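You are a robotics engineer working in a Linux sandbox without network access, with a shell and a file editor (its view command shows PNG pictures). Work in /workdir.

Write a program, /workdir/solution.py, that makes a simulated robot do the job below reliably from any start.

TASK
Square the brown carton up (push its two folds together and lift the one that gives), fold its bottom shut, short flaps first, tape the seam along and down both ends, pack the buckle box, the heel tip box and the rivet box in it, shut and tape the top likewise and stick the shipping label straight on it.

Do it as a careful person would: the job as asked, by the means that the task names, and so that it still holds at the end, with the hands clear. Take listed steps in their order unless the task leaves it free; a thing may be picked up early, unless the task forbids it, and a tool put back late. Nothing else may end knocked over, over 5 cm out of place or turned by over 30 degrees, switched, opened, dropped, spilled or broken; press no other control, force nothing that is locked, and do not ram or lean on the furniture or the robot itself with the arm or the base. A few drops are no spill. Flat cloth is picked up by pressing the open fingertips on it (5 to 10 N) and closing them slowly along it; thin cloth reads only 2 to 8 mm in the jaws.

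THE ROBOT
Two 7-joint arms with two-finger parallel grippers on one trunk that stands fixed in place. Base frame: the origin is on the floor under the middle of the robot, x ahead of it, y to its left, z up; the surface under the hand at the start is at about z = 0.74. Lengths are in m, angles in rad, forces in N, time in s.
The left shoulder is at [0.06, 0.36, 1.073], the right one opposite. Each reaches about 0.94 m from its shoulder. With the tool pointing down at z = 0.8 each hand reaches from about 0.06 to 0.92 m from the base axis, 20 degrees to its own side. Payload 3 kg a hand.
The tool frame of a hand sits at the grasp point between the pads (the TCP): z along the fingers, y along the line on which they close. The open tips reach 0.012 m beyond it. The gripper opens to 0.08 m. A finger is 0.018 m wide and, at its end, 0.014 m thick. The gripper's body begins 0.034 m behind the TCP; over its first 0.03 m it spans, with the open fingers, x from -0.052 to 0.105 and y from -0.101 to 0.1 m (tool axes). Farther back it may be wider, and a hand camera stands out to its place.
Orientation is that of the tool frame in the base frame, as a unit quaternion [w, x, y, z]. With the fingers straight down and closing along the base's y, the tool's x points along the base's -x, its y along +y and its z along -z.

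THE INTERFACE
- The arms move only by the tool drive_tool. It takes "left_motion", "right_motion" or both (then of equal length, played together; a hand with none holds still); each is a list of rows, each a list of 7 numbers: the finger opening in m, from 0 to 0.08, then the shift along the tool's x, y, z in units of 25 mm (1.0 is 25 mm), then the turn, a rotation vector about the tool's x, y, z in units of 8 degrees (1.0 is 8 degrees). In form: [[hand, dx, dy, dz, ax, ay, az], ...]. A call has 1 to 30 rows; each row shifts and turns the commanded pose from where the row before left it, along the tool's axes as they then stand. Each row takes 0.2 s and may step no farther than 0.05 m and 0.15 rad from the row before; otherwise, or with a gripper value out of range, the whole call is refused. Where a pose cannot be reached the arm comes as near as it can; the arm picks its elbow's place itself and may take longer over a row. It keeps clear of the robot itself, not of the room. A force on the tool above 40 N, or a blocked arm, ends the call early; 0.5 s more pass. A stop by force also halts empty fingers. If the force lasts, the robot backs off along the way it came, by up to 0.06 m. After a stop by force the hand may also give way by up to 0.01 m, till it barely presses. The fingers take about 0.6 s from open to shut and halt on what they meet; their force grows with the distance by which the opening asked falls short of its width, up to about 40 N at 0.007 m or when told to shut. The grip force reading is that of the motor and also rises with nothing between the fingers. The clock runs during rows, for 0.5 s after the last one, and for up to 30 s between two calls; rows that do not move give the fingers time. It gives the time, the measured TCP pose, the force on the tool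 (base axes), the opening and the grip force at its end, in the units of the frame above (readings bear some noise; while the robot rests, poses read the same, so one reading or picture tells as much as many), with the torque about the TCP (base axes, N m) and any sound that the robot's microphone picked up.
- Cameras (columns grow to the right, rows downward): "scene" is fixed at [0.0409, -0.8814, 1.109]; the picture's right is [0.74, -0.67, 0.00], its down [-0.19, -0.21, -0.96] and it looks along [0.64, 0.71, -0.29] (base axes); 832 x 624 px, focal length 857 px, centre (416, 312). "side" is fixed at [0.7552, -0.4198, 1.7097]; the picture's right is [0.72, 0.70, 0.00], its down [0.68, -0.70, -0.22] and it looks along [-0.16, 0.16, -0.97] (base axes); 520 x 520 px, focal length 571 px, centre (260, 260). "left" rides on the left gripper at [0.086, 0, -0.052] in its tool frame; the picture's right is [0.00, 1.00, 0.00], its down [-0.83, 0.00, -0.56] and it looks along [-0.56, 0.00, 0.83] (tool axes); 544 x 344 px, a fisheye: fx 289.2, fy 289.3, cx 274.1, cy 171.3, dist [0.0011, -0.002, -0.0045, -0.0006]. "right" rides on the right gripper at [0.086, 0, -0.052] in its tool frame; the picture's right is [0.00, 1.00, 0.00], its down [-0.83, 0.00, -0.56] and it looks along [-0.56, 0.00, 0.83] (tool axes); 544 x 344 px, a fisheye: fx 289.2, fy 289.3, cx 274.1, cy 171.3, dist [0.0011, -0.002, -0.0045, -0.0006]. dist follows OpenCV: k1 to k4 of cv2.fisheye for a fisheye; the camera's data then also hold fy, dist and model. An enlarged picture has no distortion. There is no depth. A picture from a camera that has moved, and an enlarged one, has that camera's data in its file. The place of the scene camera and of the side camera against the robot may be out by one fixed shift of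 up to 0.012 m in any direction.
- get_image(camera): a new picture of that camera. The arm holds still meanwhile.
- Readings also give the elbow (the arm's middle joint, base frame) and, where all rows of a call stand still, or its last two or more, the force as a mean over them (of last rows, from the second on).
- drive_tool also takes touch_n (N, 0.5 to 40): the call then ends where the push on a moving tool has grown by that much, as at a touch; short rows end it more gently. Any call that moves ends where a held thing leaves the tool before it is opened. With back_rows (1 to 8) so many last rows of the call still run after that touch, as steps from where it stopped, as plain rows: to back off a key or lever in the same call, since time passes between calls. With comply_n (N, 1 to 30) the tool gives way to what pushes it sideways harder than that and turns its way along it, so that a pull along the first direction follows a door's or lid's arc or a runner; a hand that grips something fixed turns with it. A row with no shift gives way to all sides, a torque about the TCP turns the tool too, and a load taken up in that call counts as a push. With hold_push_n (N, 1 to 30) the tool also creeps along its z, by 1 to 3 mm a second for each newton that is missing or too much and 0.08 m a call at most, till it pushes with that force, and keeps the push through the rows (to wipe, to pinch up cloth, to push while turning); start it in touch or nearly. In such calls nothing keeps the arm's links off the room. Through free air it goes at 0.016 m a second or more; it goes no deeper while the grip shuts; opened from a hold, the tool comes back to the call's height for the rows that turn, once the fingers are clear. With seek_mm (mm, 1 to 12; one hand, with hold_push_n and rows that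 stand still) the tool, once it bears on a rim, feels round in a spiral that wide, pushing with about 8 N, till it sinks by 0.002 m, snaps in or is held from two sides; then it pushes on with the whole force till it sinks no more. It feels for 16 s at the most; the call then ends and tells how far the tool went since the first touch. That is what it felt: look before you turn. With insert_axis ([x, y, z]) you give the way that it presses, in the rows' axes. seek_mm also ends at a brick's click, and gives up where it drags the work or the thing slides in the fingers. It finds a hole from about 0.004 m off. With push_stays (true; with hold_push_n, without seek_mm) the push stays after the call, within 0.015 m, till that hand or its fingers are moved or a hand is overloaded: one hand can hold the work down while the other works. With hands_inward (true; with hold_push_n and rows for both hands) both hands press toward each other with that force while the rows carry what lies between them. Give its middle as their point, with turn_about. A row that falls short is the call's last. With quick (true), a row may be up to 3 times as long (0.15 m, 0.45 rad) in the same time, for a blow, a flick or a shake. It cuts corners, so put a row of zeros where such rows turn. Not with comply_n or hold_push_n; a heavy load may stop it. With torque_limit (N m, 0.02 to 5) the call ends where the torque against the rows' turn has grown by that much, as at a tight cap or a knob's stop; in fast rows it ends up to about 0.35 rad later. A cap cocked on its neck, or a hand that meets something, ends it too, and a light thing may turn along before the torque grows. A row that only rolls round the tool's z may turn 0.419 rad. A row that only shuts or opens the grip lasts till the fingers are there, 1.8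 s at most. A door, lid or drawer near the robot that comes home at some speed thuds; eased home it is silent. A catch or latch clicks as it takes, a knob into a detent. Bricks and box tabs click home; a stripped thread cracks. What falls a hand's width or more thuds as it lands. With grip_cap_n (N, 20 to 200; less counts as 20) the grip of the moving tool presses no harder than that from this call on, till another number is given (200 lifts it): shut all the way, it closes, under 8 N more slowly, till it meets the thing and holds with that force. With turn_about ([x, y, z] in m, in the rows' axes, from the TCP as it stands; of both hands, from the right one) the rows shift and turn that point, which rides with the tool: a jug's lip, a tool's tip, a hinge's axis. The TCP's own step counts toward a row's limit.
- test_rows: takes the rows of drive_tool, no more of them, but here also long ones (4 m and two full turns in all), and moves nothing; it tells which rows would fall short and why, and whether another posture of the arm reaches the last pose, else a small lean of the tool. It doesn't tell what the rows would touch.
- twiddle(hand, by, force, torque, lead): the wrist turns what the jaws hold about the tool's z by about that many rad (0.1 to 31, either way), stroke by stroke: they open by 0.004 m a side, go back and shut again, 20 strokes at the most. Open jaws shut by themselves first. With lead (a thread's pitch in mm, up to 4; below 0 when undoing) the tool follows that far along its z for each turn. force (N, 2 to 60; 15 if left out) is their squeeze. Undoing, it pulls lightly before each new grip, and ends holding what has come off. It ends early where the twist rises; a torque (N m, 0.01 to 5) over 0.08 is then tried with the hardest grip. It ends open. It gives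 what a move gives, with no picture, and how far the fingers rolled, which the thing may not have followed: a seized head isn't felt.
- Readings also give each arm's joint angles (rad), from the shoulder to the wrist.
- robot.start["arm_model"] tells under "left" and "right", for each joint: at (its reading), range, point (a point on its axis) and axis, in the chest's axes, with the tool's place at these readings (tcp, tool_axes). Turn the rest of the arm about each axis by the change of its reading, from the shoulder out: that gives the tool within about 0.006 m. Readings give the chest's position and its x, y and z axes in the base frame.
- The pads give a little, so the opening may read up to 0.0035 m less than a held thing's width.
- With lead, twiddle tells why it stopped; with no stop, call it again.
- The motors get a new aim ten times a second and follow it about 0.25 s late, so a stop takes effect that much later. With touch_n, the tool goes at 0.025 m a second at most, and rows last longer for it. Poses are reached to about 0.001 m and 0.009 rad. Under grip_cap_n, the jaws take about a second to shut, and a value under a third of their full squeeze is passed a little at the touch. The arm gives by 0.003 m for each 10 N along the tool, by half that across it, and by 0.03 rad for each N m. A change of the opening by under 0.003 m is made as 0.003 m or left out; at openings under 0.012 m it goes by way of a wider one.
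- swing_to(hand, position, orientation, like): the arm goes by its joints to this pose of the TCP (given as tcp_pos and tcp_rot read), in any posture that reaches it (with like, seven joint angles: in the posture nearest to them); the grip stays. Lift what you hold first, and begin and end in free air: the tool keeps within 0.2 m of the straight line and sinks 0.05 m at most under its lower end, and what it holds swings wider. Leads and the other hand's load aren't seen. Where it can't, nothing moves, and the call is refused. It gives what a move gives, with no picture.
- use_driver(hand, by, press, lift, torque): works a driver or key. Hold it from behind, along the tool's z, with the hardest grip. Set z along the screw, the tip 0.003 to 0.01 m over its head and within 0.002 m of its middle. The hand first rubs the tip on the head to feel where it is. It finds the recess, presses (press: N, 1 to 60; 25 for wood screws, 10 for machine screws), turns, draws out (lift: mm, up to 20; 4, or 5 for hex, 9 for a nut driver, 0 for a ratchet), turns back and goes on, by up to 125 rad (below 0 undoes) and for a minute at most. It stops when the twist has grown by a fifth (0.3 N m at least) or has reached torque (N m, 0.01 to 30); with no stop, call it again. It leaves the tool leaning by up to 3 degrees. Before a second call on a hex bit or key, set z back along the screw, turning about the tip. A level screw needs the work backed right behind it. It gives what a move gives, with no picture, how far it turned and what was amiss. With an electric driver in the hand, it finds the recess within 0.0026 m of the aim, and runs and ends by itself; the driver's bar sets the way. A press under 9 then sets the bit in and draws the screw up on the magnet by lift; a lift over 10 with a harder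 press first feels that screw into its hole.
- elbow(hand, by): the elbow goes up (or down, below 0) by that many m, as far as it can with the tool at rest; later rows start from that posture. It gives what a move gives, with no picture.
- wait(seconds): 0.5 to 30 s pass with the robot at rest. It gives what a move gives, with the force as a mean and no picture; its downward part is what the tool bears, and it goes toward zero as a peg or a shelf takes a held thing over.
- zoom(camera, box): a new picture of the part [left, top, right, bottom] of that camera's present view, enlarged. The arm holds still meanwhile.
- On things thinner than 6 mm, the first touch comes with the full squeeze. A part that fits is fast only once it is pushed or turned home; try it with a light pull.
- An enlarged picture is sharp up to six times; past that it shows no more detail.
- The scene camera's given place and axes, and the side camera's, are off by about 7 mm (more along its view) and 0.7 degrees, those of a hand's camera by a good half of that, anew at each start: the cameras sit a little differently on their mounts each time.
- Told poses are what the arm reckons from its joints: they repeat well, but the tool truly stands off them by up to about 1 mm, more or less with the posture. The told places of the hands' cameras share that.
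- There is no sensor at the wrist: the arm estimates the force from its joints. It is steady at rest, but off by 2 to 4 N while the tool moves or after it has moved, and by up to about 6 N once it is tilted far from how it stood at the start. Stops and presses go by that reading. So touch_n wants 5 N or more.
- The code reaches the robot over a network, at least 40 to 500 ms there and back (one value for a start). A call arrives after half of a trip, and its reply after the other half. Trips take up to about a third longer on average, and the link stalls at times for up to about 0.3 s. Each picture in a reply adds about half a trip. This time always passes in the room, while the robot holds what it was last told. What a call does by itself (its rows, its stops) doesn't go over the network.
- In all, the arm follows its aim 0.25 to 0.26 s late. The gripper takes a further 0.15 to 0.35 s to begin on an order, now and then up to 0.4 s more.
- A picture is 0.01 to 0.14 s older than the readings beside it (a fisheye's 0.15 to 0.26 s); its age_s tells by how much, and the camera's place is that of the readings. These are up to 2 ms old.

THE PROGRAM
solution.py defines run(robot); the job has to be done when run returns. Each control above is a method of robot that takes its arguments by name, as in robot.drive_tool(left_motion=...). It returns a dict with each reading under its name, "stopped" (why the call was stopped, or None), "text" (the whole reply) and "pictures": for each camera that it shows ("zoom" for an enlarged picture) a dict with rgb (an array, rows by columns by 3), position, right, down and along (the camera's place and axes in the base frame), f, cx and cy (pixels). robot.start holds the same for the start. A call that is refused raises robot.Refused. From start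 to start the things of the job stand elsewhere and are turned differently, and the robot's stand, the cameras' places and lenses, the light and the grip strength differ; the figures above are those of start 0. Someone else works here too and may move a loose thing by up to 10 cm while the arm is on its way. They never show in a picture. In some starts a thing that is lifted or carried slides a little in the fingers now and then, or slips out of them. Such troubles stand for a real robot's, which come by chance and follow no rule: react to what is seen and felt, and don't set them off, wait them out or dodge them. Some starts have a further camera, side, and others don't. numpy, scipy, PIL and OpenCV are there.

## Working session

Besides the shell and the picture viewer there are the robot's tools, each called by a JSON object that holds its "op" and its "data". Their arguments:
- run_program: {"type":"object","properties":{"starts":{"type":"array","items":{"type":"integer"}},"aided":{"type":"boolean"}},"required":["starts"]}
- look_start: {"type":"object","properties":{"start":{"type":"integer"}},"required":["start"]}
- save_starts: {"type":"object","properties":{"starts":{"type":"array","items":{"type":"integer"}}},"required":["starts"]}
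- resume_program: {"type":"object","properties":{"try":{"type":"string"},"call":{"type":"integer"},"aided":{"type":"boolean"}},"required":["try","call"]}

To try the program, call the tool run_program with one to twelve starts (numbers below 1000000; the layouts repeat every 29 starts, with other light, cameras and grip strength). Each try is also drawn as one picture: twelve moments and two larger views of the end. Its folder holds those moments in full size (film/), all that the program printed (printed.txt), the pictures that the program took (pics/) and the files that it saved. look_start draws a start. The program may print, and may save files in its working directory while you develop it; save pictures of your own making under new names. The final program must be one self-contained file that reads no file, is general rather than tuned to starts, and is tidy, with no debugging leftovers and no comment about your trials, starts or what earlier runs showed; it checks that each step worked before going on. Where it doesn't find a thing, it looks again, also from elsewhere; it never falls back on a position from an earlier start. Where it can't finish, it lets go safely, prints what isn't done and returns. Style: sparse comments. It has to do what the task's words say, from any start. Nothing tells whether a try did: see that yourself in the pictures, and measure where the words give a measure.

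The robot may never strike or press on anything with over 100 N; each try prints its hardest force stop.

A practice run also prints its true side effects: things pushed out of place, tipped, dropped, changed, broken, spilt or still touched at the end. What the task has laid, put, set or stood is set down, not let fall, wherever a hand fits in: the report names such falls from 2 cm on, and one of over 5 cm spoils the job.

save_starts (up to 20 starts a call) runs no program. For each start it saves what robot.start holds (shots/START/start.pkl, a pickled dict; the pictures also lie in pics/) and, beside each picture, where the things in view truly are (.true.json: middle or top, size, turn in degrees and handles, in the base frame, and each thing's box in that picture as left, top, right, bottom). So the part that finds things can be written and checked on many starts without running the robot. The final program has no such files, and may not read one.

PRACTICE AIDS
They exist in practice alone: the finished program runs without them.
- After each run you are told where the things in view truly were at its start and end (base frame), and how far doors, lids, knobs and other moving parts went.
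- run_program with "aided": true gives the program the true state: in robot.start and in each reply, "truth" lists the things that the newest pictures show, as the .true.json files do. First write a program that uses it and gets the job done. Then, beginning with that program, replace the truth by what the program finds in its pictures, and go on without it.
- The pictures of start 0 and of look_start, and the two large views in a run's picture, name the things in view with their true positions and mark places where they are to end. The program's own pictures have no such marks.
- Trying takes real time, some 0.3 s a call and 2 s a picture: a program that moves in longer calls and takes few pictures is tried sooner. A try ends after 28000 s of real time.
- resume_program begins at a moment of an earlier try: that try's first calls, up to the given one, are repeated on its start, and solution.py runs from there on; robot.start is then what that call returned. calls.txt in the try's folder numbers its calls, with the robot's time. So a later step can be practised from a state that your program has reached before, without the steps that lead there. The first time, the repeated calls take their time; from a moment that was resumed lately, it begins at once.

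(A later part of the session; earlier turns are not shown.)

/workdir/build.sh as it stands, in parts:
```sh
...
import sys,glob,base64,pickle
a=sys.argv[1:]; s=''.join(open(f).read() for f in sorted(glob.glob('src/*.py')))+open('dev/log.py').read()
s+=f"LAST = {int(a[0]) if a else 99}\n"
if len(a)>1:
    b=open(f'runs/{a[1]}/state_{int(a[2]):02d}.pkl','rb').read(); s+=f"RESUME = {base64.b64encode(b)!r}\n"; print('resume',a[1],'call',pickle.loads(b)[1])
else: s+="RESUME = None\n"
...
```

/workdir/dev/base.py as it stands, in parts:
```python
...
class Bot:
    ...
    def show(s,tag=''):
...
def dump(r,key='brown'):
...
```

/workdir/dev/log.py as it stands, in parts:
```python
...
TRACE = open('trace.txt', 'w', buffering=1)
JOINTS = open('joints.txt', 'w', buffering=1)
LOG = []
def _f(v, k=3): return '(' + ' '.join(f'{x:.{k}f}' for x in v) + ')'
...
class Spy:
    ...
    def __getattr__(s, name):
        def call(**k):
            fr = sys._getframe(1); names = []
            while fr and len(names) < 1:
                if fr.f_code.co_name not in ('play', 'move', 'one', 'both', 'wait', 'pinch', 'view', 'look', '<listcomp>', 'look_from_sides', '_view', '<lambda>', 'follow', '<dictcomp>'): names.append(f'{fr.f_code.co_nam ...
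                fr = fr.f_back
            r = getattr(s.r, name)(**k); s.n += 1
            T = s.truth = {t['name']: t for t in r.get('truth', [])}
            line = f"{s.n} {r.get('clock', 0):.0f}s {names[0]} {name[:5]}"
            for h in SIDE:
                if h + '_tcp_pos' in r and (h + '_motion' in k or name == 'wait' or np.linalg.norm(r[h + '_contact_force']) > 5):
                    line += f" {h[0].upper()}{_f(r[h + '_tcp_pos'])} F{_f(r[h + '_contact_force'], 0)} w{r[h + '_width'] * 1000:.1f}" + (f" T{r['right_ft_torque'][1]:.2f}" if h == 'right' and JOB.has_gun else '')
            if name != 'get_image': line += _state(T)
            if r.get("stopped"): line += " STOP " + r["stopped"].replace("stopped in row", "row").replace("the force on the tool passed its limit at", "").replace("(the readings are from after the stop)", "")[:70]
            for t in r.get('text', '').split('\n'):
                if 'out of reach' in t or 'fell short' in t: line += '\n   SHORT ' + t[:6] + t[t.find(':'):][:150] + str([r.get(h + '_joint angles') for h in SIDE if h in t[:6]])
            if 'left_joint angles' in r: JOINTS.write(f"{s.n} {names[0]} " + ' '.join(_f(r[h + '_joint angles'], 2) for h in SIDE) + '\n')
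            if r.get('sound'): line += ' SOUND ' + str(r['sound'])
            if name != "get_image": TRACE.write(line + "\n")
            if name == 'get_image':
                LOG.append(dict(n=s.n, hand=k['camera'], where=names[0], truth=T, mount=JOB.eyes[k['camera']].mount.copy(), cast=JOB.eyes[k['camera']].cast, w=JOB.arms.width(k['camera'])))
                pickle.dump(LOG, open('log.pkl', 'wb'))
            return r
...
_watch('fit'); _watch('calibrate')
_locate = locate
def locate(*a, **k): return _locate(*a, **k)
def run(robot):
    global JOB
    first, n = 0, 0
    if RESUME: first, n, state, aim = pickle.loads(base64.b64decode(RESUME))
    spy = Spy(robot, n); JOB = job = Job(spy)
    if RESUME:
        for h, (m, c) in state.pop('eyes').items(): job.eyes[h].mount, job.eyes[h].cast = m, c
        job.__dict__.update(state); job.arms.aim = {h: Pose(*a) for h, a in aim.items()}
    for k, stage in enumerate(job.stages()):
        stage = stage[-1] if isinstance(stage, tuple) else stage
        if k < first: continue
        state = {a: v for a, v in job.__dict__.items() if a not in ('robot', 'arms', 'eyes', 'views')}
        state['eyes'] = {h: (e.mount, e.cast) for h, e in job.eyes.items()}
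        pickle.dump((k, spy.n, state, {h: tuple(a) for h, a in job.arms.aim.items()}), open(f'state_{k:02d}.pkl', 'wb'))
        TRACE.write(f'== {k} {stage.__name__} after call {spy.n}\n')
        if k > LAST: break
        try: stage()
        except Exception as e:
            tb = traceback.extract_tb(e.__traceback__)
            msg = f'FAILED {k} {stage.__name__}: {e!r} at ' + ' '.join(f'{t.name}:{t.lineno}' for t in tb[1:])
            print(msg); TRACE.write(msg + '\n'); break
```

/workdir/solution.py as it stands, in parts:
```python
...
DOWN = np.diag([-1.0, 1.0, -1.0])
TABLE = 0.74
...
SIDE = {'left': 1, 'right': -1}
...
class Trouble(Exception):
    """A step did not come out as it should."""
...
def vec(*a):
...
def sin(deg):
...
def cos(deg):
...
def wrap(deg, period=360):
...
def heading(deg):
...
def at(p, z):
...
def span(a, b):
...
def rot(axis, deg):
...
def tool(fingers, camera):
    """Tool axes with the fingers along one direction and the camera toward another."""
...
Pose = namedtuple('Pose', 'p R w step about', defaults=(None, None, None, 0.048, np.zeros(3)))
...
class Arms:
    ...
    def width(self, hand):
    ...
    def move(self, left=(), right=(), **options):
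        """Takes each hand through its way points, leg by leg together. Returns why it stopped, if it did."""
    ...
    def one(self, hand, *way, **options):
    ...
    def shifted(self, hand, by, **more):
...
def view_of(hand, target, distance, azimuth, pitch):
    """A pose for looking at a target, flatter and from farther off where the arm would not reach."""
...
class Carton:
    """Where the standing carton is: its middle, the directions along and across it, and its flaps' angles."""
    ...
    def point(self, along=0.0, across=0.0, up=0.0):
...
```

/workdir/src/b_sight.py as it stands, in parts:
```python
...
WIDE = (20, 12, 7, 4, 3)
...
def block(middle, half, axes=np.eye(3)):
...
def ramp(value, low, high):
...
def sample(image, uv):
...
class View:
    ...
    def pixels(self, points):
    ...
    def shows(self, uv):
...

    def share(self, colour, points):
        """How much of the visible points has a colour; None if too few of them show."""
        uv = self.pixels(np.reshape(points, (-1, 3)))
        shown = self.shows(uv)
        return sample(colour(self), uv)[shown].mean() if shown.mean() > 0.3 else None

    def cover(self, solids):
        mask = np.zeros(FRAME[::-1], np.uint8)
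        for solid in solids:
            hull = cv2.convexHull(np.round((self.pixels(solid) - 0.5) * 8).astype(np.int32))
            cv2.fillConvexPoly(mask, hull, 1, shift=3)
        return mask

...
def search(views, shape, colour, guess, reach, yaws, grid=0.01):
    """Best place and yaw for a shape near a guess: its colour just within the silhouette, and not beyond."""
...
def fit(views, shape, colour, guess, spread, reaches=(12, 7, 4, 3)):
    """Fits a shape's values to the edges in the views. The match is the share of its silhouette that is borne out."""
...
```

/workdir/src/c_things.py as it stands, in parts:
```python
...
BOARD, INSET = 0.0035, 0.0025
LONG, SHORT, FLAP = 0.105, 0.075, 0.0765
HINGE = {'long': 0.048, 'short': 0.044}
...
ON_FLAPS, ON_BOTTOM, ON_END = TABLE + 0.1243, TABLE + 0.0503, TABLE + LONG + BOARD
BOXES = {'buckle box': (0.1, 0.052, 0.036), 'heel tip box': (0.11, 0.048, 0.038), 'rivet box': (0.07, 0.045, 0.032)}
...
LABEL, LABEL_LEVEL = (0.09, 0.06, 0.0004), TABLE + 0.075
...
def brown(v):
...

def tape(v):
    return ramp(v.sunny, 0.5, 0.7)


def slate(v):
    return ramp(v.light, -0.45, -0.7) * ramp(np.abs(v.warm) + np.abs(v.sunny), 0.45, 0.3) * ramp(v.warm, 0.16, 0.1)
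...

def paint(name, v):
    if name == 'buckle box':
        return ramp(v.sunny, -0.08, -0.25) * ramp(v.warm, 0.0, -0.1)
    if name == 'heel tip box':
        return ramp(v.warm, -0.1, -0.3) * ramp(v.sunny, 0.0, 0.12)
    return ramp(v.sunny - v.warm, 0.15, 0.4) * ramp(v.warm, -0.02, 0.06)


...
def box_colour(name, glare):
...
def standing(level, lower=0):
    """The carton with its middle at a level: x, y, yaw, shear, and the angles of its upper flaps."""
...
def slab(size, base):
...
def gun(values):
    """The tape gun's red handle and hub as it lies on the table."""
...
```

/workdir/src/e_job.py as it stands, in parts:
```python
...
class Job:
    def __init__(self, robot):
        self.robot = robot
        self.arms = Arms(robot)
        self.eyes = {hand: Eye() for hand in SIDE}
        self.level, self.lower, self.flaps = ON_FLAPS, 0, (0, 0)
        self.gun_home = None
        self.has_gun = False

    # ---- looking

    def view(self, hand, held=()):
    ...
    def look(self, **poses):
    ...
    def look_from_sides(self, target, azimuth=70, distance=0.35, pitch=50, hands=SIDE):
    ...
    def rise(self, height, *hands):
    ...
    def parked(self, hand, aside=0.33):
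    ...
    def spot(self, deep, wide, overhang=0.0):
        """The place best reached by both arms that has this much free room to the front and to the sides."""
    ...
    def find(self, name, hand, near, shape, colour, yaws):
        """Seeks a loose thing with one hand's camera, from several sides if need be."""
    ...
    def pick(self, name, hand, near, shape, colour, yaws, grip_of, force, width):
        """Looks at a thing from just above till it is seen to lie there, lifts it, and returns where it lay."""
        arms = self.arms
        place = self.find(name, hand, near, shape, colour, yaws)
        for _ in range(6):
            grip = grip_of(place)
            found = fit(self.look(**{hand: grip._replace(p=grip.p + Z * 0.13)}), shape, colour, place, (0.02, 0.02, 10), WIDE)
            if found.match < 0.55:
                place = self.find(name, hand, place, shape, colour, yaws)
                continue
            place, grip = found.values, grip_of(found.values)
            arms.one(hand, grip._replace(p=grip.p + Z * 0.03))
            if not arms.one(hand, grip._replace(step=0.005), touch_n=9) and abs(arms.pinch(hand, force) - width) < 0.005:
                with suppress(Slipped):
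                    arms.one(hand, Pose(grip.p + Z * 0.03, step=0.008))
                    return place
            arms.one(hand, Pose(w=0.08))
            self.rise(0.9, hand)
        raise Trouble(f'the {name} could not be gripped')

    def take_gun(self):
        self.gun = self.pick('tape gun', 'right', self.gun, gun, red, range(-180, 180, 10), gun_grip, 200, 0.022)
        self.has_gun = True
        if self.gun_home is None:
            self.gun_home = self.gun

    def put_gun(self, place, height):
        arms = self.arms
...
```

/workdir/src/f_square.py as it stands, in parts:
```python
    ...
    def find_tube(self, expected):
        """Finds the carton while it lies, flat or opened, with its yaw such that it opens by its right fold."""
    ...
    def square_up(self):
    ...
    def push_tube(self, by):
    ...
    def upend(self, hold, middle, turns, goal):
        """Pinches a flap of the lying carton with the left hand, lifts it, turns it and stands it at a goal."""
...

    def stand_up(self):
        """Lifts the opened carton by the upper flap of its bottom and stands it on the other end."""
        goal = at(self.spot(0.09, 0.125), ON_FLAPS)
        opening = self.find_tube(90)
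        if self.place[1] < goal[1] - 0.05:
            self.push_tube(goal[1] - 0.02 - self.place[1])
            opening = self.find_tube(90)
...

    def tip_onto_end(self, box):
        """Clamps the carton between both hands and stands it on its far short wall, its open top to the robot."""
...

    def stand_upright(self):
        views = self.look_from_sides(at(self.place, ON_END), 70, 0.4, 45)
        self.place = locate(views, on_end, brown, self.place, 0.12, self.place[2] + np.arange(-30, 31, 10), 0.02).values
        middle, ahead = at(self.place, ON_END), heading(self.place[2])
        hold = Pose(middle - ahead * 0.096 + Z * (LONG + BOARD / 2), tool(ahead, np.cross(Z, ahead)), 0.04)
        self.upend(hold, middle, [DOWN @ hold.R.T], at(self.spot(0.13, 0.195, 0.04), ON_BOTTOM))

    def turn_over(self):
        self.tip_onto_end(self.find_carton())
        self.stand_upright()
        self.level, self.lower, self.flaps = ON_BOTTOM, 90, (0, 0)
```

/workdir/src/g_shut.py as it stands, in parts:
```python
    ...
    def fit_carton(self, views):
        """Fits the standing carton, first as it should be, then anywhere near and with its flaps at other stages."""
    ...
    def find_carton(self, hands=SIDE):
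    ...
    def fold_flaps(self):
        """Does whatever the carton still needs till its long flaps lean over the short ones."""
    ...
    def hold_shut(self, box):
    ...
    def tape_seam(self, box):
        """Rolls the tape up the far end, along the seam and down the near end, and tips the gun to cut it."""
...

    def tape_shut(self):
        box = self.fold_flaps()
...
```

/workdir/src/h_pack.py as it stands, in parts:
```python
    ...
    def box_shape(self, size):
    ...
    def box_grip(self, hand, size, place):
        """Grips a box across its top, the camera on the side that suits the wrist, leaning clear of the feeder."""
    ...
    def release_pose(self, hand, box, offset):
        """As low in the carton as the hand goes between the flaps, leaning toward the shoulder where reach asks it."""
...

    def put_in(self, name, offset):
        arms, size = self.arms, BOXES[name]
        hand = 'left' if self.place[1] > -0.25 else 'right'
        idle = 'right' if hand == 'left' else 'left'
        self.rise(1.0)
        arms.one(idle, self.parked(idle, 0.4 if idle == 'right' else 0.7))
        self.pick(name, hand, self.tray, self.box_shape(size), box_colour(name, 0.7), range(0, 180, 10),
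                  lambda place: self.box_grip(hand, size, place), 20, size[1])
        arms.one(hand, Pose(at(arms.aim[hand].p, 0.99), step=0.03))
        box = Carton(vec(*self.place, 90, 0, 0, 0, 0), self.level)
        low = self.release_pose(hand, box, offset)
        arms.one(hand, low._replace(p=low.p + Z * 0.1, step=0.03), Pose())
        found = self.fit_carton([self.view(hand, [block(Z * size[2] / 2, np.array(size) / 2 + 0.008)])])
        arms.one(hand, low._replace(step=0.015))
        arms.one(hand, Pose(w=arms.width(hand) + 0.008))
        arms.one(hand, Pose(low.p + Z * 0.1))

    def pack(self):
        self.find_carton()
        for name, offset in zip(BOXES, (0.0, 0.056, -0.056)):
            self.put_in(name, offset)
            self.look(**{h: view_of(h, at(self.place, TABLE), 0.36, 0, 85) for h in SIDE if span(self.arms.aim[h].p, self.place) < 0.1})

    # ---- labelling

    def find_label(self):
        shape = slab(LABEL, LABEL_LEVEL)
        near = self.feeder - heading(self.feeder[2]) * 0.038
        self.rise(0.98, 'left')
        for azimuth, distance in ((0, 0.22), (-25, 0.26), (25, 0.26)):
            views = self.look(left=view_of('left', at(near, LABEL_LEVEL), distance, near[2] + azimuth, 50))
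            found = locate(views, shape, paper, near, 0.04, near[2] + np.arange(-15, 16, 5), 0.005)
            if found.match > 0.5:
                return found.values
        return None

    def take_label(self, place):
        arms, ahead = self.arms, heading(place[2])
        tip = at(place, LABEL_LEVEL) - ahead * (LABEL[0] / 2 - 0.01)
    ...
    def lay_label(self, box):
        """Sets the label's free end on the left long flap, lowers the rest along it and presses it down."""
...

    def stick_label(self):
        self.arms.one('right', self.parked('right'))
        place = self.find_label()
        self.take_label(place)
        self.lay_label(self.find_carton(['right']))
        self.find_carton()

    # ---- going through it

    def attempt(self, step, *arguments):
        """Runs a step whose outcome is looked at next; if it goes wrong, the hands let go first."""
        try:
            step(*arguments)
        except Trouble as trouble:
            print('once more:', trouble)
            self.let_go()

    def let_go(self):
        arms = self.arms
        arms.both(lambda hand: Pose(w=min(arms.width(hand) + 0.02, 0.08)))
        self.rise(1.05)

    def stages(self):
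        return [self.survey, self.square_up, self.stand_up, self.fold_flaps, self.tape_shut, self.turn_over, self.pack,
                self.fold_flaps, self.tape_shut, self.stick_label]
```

View /workdir/runs/055_start7/film.png

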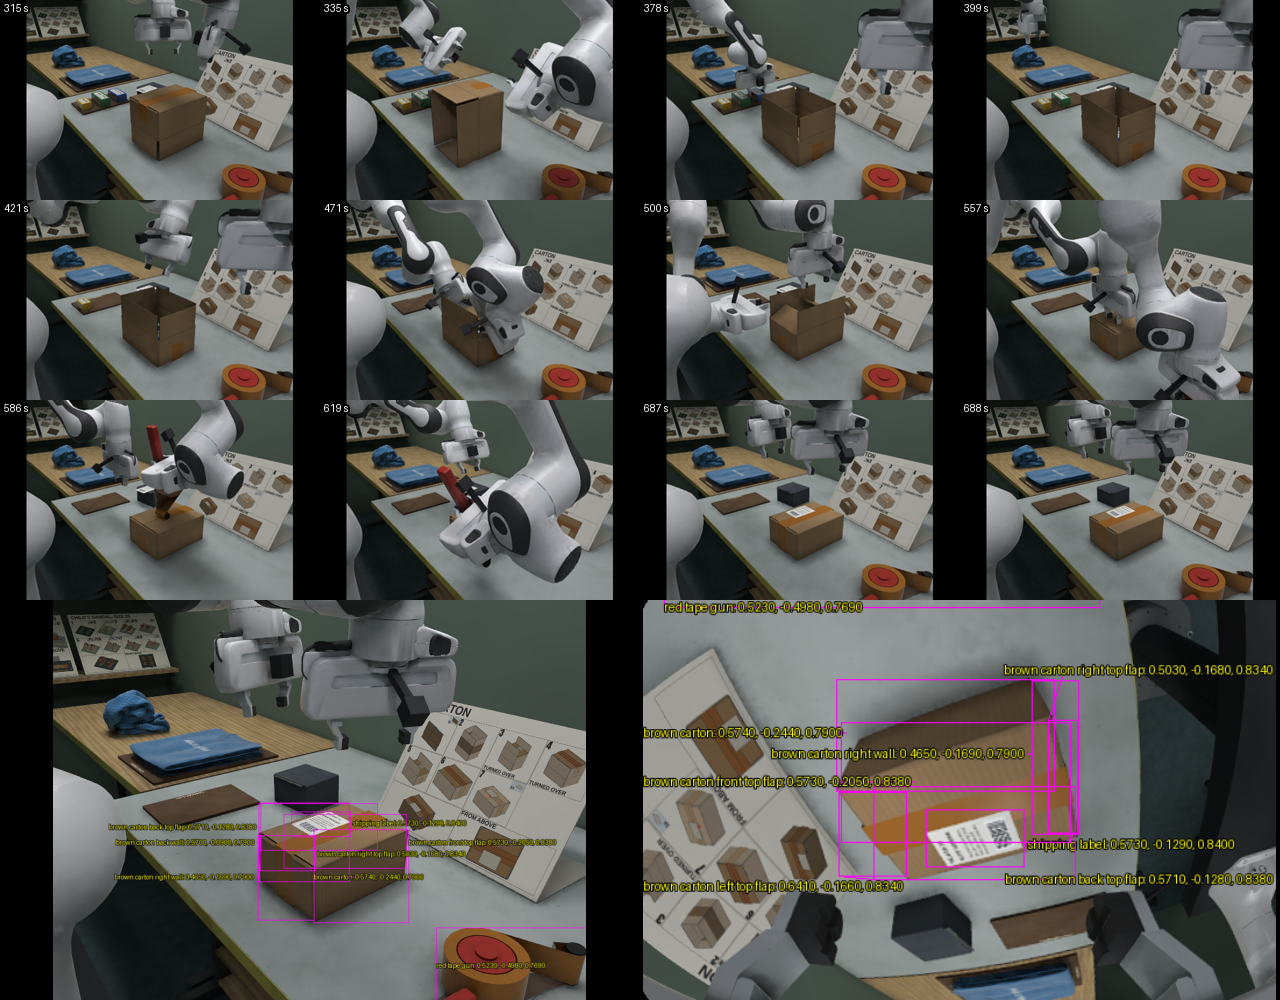

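```bash
cd /workdir && python3 - <<'E'
def sub(f, old, new, n=1):
    s=open(f).read(); assert s.count(old)>=1, (f, old); open(f,'w').write(s.replace(old,new) if n==0 else s.replace(old,new,n))
def between(f, a, b, new):
    s=open(f).read(); i=s.index(a); j=s.index(b,i) if b else len(s); open(f,'w').write(s[:i]+new+s[j:])

sub('src/c_things.py','''def tape(v):
    return ramp(v.sunny, 0.5, 0.7)


''','')
sub('src/c_things.py','''def paint(name, v):''','''def bare(v):
    return 1 - brown(v)


def paint(name, v):''')

between('src/b_sight.py','    def share(self, colour, points):','    def cover(self','''    def mean(self, image, points):
        """The mean of an image over the visible points; nan if too few of them show."""
        uv = self.pixels(np.reshape(points, (-1, 3)))
        shown = self.shows(uv)
        return sample(image, uv)[shown].mean() if shown.mean() > 0.3 else np.nan

''')

f='src/e_job.py'
sub(f,'''        self.has_gun = False

''','''        self.has_gun = False
        self.lifted_from = {}

''')
sub(f,'''        self.gun_home = None
''','')
sub(f,'"""Looks at a thing from just above till it is seen to lie there, lifts it, and returns where it lay."""','"""Looks at a thing from just above till it is seen to lie there, then grips it and lifts it a little."""')
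sub(f,'''                with suppress(Slipped):
                    arms.one(hand, Pose(grip.p + Z * 0.03, step=0.008))
                    return place
''','''                self.lifted_from.setdefault(name, place)
                with suppress(Slipped):
                    arms.one(hand, Pose(grip.p + Z * 0.03, step=0.008))
                    return place
''')
sub(f,'''        if self.gun_home is None:
            self.gun_home = self.gun

''','''
''')
open(f,'a').write('''
    def return_gun(self):
        """Sees to it that the gun lies where it was first taken from."""
        home = self.lifted_from.get('tape gun')
        for _ in range(0 if home is None else 4):
            self.gun = self.find('tape gun', 'right', self.gun, gun, red, range(-180, 180, 10))
            if span(self.gun, home) < 0.025 and abs(wrap(self.gun[2] - home[2])) < 15:
                return
            self.attempt(self.take_gun)
            self.let_go()
        if home is not None:
            raise Trouble('the tape gun is not back in its place')

    def attempt(self, step, *arguments):
        """Runs a step whose outcome is looked at next; if it goes wrong, the hands let go first."""
        try:
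            step(*arguments)
        except Trouble as trouble:
            print('Trying again:', trouble)
            self.let_go()

    def let_go(self):
        """Sets down whatever is held, opens the fingers and lifts the hands clear."""
        arms = self.arms
        if self.has_gun and arms.width('right') < 0.01:
            self.gun, self.has_gun = at(arms.aim['right'].p, self.gun[2]), False
        free = ['left'] if self.has_gun else SIDE
        arms.move(**{hand: Pose(w=min(arms.width(hand) + 0.02, 0.08)) for hand in free})
        self.rise(1.05, *free)
        if self.has_gun:
            arms.move(left=self.parked('left'), right=arms.shifted('right', Z * 0.1, step=0.015))
            self.put_gun(self.lifted_from['tape gun'], 0.2)
''')

f='src/f_square.py'
between(f,'    def stand_up(self):','    def tip_onto_end','''    def lift_tube(self):
        """Lifts the opened carton by the upper flap of its bottom and stands it on the other end."""
        goal = at(self.spot(0.09, 0.125), ON_FLAPS)
        opening = self.find_tube(90)
        if self.place[1] < goal[1] - 0.05:
            self.push_tube(goal[1] - 0.02 - self.place[1])
            opening = self.find_tube(90)
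        right, ahead = heading(self.place[2]), heading(self.place[2] + 90)
        middle = at(self.place, TABLE + BOARD + SHORT * sin(opening))
        hold = Pose(middle - ahead * 0.1 + right * SHORT * cos(opening) + Z * (SHORT * sin(opening) + BOARD / 2),
                    tool(ahead, right), 0.04)
        upright = tool(-Z, Y) @ hold.R.T
        self.upend(hold, middle, [rot(Z, -90) @ upright, upright], goal)

    def stand_up(self):
        for _ in range(4):
            lying = self.place
            self.attempt(self.lift_tube)
            if self.posture(lying=(tube, [*lying, 90]), upright=(standing(ON_FLAPS), [*self.place, 90, 0, 0, 0, 0])) == 'upright':
                return
            self.square_up()
        raise Trouble('the carton could not be stood up')

    def posture(self, **postures):
        """Tells which of several postures, each a shape and its likely values, the carton has come to rest in."""
        for azimuth, distance in ((70, 0.4), (35, 0.44), (100, 0.42)):
            views = self.look_from_sides(at(self.place, TABLE + 0.12), azimuth, distance)
            fits = {}
            for name, (shape, guess) in postures.items():
                guess = search(views, shape, brown, vec(*guess), 0.16, guess[2] + np.arange(-50, 51, 10), 0.02)
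                fits[name] = fit(views, shape, brown, guess, (0.05, 0.05, 20, 8, 8, 8, 8, 8)[:len(guess)], WIDE)
            name = max(fits, key=lambda name: fits[name].match)
            if fits[name].match > 0.6:
                self.place = fits[name].values[:3]
                return name
        raise Trouble('the carton lies in a way that it cannot be taken from')

''')
between(f,'    def stand_upright(self):',None,'''    def stand_upright(self):
        middle, ahead = at(self.place, ON_END), heading(self.place[2])
        hold = Pose(middle - ahead * 0.096 + Z * (LONG + BOARD / 2), tool(ahead, np.cross(Z, ahead)), 0.04)
        self.upend(hold, middle, [DOWN @ hold.R.T], at(self.spot(0.13, 0.195, 0.04), ON_BOTTOM))

    def turn_over(self):
        posture = 'bottom_up'
        for _ in range(8):
            if posture == 'bottom_up':
                self.attempt(self.tip_onto_end, self.find_carton())
            else:
                self.attempt(self.stand_upright)
            x, y = self.place[:2]
            posture = self.posture(bottom_up=(standing(ON_FLAPS), [x, y, 0, 90, 90, 90, 90, 90]), on_end=(on_end, [x, y, 0]),
                                   upright=(standing(ON_BOTTOM, 90), [x, y, 90, 90, 0, 0, 0, 0]))
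            if posture == 'upright':
                self.level, self.lower, self.flaps = ON_BOTTOM, 90, (0, 0)
                return
        raise Trouble('the carton could not be turned over')

''')

f='src/g_shut.py'
between(f,'    def tape_shut(self):',None,'''    def tape_once(self, box):
        self.hold_shut(box)
        self.take_gun()
        self.tape_seam(box)
        self.put_gun(self.lifted_from['tape gun'], 0.2)

    def is_taped(self, box):
        """Whether tape, told from the card beside it by its tint, runs along the seam and down both ends."""
        top = HINGE['long'] + BOARD / 2
        near, far = (box.point(end * (LONG + BOARD), 0, top) for end in (-1, 1))
        views = self.look(left=view_of('left', near, 0.34, box.yaw - 58, 48), right=view_of('right', far, 0.36, box.yaw + 120, 48))

        def taped(view, point, run):
            def tint(aside):
                patch = [point + box.across * (aside + u) + run * v for u in (-0.003, 0, 0.003) for v in (-0.003, 0, 0.003)]
                return vec(view.mean(view.warm, patch), view.mean(view.sunny, patch))
            return min(np.abs(tint(0.011 * side) - tint(0.045 * side)).sum() for side in (-1, 1)) > 0.04

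        seam = [any(taped(view, box.point(u, 0, top), box.along) for view in views) for u in np.linspace(-0.09, 0.09, 10)]
        tabs = [np.mean([taped(view, end - Z * down, Z) for down in (0.014, 0.022, 0.03, 0.038)]) > 0.7
                for view, end in zip(views, (near, far))]
        return all(seam + tabs)

    def tape_shut(self):
        for done in range(4):
            box = self.fold_flaps()
            if min(box.long_flaps) > 72 and self.is_taped(box):
                return
            if done < 3:
                self.attempt(self.tape_once, box)
        raise Trouble('the tape would not stick')

''')

f='src/h_pack.py'
between(f,'    def put_in(self','    # ---- labelling','''    def put_in(self, name, offset):
        arms, size = self.arms, BOXES[name]
        hand, idle = ('left', 'right') if self.place[1] > -0.25 else ('right', 'left')
        self.rise(1.0)
        arms.one(idle, self.parked(idle, 0.4 if idle == 'right' else 0.7))
        self.pick(name, hand, self.tray, self.box_shape(size), box_colour(name, 0.7), range(0, 180, 10),
                  lambda place: self.box_grip(hand, size, place), 20, size[1])
        arms.one(hand, Pose(at(arms.aim[hand].p, 0.99), step=0.03))
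        for _ in range(3):
            low = self.release_pose(hand, Carton(vec(*self.place, 90, 0, 0, 0, 0), self.level), offset)
            arms.one(hand, low._replace(p=low.p + Z * 0.1, step=0.03), Pose())
            found = self.fit_carton([self.view(hand, [block(Z * size[2] / 2, np.array(size) / 2 + 0.008)])])
            if found.match < 0.6 or span(found.values, self.place) < 0.005:
                break
            self.place = found.values[:3]
        arms.one(hand, low._replace(step=0.015))
        arms.one(hand, Pose(w=arms.width(hand) + 0.008))
        arms.one(hand, Pose(low.p + Z * 0.1))

    def contents(self):
        """The boxes that are seen on the carton's floor."""
        box = self.find_carton()
        self.arms.one('left', self.parked('left'))
        view, = self.look(right=view_of('right', box.point(), 0.3, box.yaw - 90, 85))
        floor = [box.point(u, v, -0.02) for u in np.linspace(-0.1, 0.1, 60) for v in np.linspace(-0.07, 0.07, 40)]
        return [name for name in BOXES if view.mean(paint(name, view), floor) > 0.02]

    def pack(self):
        self.find_carton()
        for name, offset in zip(BOXES, (0.0, 0.056, -0.056)):
            for _ in range(4):
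                self.attempt(self.put_in, name, offset)
                if name in self.contents():
                    break
            else:
                raise Trouble(f'the {name} could not be packed')

''')
between(f,'    def stick_label(self):',None,'''    def stick_label(self):
        self.arms.one('right', self.parked('right'))
        for _ in range(4):
            place = self.find_label()
            if place is None:
                break
            self.attempt(self.move_label, place)
            box = self.find_carton()
            found = locate(self.views, slab(LABEL, box.point(up=HINGE['long'] + BOARD / 2)[2]), bare,
                           box.point(0, 0.039), 0.04, box.yaw + np.arange(-20, 21, 5), 0.005)
            if found.match > 0.6:
                if abs(found.values[2] - box.yaw) > 6:
                    raise Trouble('the label sits askew')
                return
        raise Trouble('the label is neither on the carton nor in its feeder')

    def move_label(self, place):
        self.take_label(place)
        self.lay_label(self.find_carton(['right']))

    # ---- going through it

    def stages(self):
        return [('finding the things', self.survey), ('squaring the carton up', self.square_up),
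                ('standing it bottom up', self.stand_up), ('folding the bottom', self.fold_flaps),
                ('taping the bottom', self.tape_shut), ('turning it over', self.turn_over), ('packing', self.pack),
                ('folding the top', self.fold_flaps), ('taping the top', self.tape_shut), ('labelling', self.stick_label),
                ('putting the tape gun back', self.return_gun)]


def run(robot):
    job = Job(robot)
    stages = job.stages()
    try:
        while stages:
            stages[0][1]()
            stages.pop(0)
    except (Trouble, robot.Refused) as trouble:
        print(f'Stopped: {trouble}. Not done:', ', '.join(name for name, _ in stages))
        for ending in (job.let_go, job.return_gun):
            with suppress(Trouble, robot.Refused):
                ending()
''')

f='dev/log.py'
sub(f,"            T = s.truth = {t['name']: t for t in r.get('truth', [])}\n","""            T = s.truth = {t['name']: t for t in r.get('truth', [])}
            THINGS.append((s.n, names[0], {k: (t['centre'], t.get('yaw'), t.get('tilt')) for k, t in T.items() if not k.startswith('brown carton ')},
                           {h: (r[h + '_tcp_pos'], r[h + '_tcp_rot'], r[h + '_width']) for h in SIDE if h + '_tcp_pos' in r}))
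            if name != 'get_image': pickle.dump(THINGS, open('things.pkl', 'wb'))
""")
sub(f,"LOG = []","LOG = []; THINGS = []\n_print = print\ndef print(*a): _print(*a); TRACE.write('PRINT ' + ' '.join(map(str, a)) + '\\n')")
sub(f,"print(msg); TRACE.write(msg + '\\n'); break","print(msg); break")
sub(f,"            if r.get('sound'): line += ' SOUND ' + str(r['sound'])","            for t in r.get('text', '').split('\\n'):\n                if 'sound' in t or 'heard' in t or 'thud' in t: line += ' SOUND ' + t[:60]")
open(f,'a').write("    TRACE.write(f'== end after call {spy.n}\\n')\n")
E
cat > tools/s.sh <<'E'
#!/bin/bash
# s.sh run... : short summary of dev runs
cd /workdir/runs
for n in "$@"; do for d in ${n}_*; do
echo "$d: $(grep '^== ' $d/trace.txt | awk '{printf "%s@%s ", $2, $NF}')"
awk '/^[0-9]/{n=$1} /^PRINT|SHORT/{print "  " n ": " $0} /STOP|SOUND/{s=$0; sub(/.*(STOP|SOUND)/,"",s); print "  " $1 " " $3 ":" s}' $d/trace.txt | cut -c1-${W:-230}
done; done
E
chmod +x tools/s.sh; ./build.sh 99; python3 -m pyflakes solution.py 2>/dev/null | head; nproc
```

```text
2
```

```bash
cd /workdir && python3 - <<'E'
s=open('build.sh').read()
s=s.replace('''s+=f"RESUME = {base64''','''b=pickle.dumps((int(a[3]),*pickle.loads(b)[1:])) if len(a)>3 else b; s+=f"RESUME = {base64''')
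open('build.sh','w').write(s)
s=open('dev/log.py').read()
s=s.replace("        job.__dict__.update(state);","        if 'gun_home' in state: state['lifted_from'] = {'tape gun': state.pop('gun_home')}\n        job.__dict__.update(state);")
s=s.replace("_locate = locate","""for _n in ('is_taped', 'contents', 'posture'):
    def _w(f, n=_n):
        def g(*a, **k):
            r = f(*a, **k); TRACE.write(f'   {n} -> {r}\\n'); return r
        return g
    setattr(Job, _n, _w(getattr(Job, _n)))
_locate = locate""")
open('dev/log.py','w').write(s)
E
./build.sh 99 055_start7 9 8
```

```text
resume 055_start7 call 326
```

{"op": "resume_program", "data": {"try": "055_start7", "call": 326, "aided": true}}

```text
start 7: the program ran to its end; ended at 693 s after 34 calls; force stops 0; side effects: none; picture: runs/056_start7/film.png
truly, at the start (base frame, m): brown carton middle [0.536, -0.047, 0.742], turned -70.0 degrees; buckle box middle [0.615, 0.273, 0.766], turned -90.0 degrees; brown carton inside top [0.496, -0.062, 0.818], turned -70.0 degrees; heel tip box middle [0.527, 0.274, 0.767], turned -90.0 degrees; rivet box middle [0.443, 0.274, 0.764], turned -90.0 degrees; shipping label middle [0.705, 0.144, 0.815], turned -83.0 degrees; brown carton back wall middle [0.587, -0.188, 0.751], turned to 178.0 degrees (shut 90.0, open 0.0); brown carton right wall middle [0.597, -0.217, 0.744], turned to 2.0 degrees (shut 90.0, open 0.0); brown carton back top flap middle [0.668, -0.159, 0.751], turned to 0.0 degrees (shut 90.0, open 0.0); brown carton back bottom flap middle [0.506, -0.218, 0.751], turned to 0.0 degrees (shut 90.0, open 0.0); brown carton right top flap middle [0.675, -0.188, 0.744], turned to -0.0 degrees (shut 90.0, open 0.0); brown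 carton right bottom flap middle [0.52, -0.245, 0.744], turned to -0.0 degrees (shut 90.0, open 0.0); brown carton front top flap middle [0.617, -0.018, 0.742], turned to 0.0 degrees (shut 90.0, open 0.0); brown carton left wall middle [0.526, -0.019, 0.748], turned to 2.0 degrees (shut 90.0, open 0.0); brown carton front bottom flap middle [0.455, -0.077, 0.742], turned to 0.0 degrees (shut 90.0, open 0.0); order board middle [0.53, 0.284, 0.744], turned 180.0 degrees
truly, at the end (base frame, m): brown carton middle [0.573, -0.244, 0.79], turned -179.0 degrees; buckle box middle [0.571, -0.169, 0.761], turned -89.0 degrees; brown carton inside top [0.571, -0.167, 0.748], turned -179.0 degrees; heel tip box middle [0.627, -0.167, 0.766], turned -89.0 degrees; rivet box middle [0.515, -0.17, 0.763], turned -89.0 degrees; shipping label middle [0.572, -0.128, 0.84], turned -89.0 degrees; brown carton back top flap middle [0.57, -0.128, 0.838], turned to 90.3 degrees (shut 90.0, open 0.0); brown carton right top flap middle [0.502, -0.169, 0.834], turned to 89.9 degrees (shut 90.0, open 0.0); red tape gun middle [0.523, -0.498, 0.769], turned -4.0 degrees; brown carton back wall middle [0.569, -0.09, 0.79], turned to 90.3 degrees (shut 90.0, open 0.0); brown carton front top flap middle [0.572, -0.206, 0.838], turned to 90.2 degrees (shut 90.0, open 0.0); brown carton left top flap middle [0.64, -0.166, 0.834], turned to 89.9 degrees (shut 90.0, open 0.0); brown carton right wall middle [0.464, -0.169, 0.79], turned to 89.7 degrees (shut 90.0, open 0.0); brown carton left wall middle [0.678, -0.165, 0.79], turned to 89.7 degrees (shut 90.0, open 0.0); brown carton right bottom flap middle [0.502, -0.169, 0.745], turned to 89.7 degrees (shut 90.0, open 0.0); brown carton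 left bottom flap middle [0.64, -0.166, 0.745], turned to 89.7 degrees (shut 90.0, open 0.0)
truly, parts that move: brown carton back wall turns from 90 (shut) to 0 (open) degrees: 178 at the start, 90.3 to 178 on the way, 90.3 at the end; brown carton right wall turns from 90 (shut) to 0 (open) degrees: 2 at the start, 2 to 89.7 on the way, 89.7 at the end; brown carton back top flap turns from 90 (shut) to 0 (open) degrees: 0 at the start, -0.4 to 90.3 on the way, 90.3 at the end; brown carton back bottom flap turns from 90 (shut) to 0 (open) degrees: 0 at the start, 0 to 90 on the way, 90 at the end; brown carton right top flap turns from 90 (shut) to 0 (open) degrees: -0 at the start, -1.5 to 108.7 on the way, 89.9 at the end; brown carton right bottom flap turns from 90 (shut) to 0 (open) degrees: -0 at the start, -0 to 89.7 on the way, 89.7 at the end; brown carton front top flap turns from 90 (shut) to 0 (open) degrees: 0 at the start, -0.3 to 90.3 on the way, 90.2 at the end; brown carton left wall turns from 90 (shut) to 0 (open) degrees: 2 at the start, 2 to 89.7 on the way, 89.7 at the end
```

```bash
cd /workdir && tools/s.sh 056; grep '^   ' runs/056_start7/trace.txt; python3 tools/mont.py v/m.png 3 440 $(ls runs/056_start7/pics/*.png | grep -v /000_ | sed -n '3,7p')
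```

```text
056_start7: 8@326 9@332 10@358 end@360 
   fit fit_carton (0.5729 -0.1688) (0.8 90.4 83.2 82.5 82.2 81.8) m0.99
   is_taped -> True
   fit find_label (0.7077 0.1438) (6.6) m0.94
   fit fit_carton (0.5732 -0.1676) (0.8 90.5 83.2 83.2 82.3 82.9) m0.98
   fit fit_carton (0.5715 -0.1692) (1.1 90.2 83.0 81.9 82.4 82.3) m0.97
   fit stick_label (0.5724 -0.1306) (0.9) m1.00
   fit find (0.5266 -0.4996) (-4.2) m0.92
```

View /workdir/v/m.png

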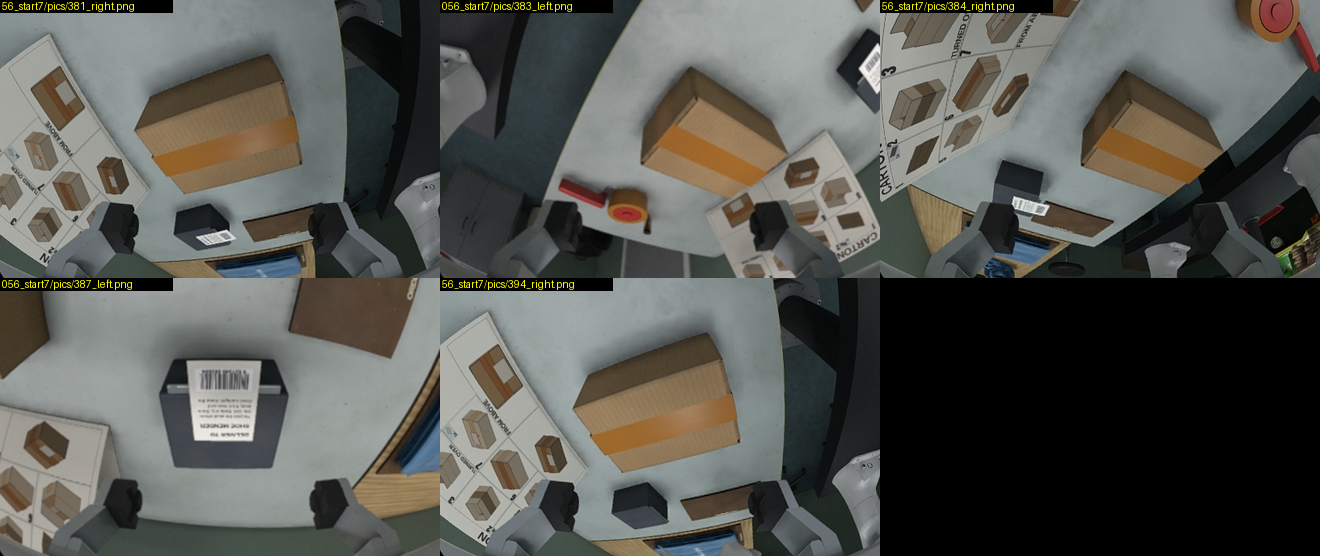

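```bash
cd /workdir && ./build.sh 99
```

```text
(no output)
```

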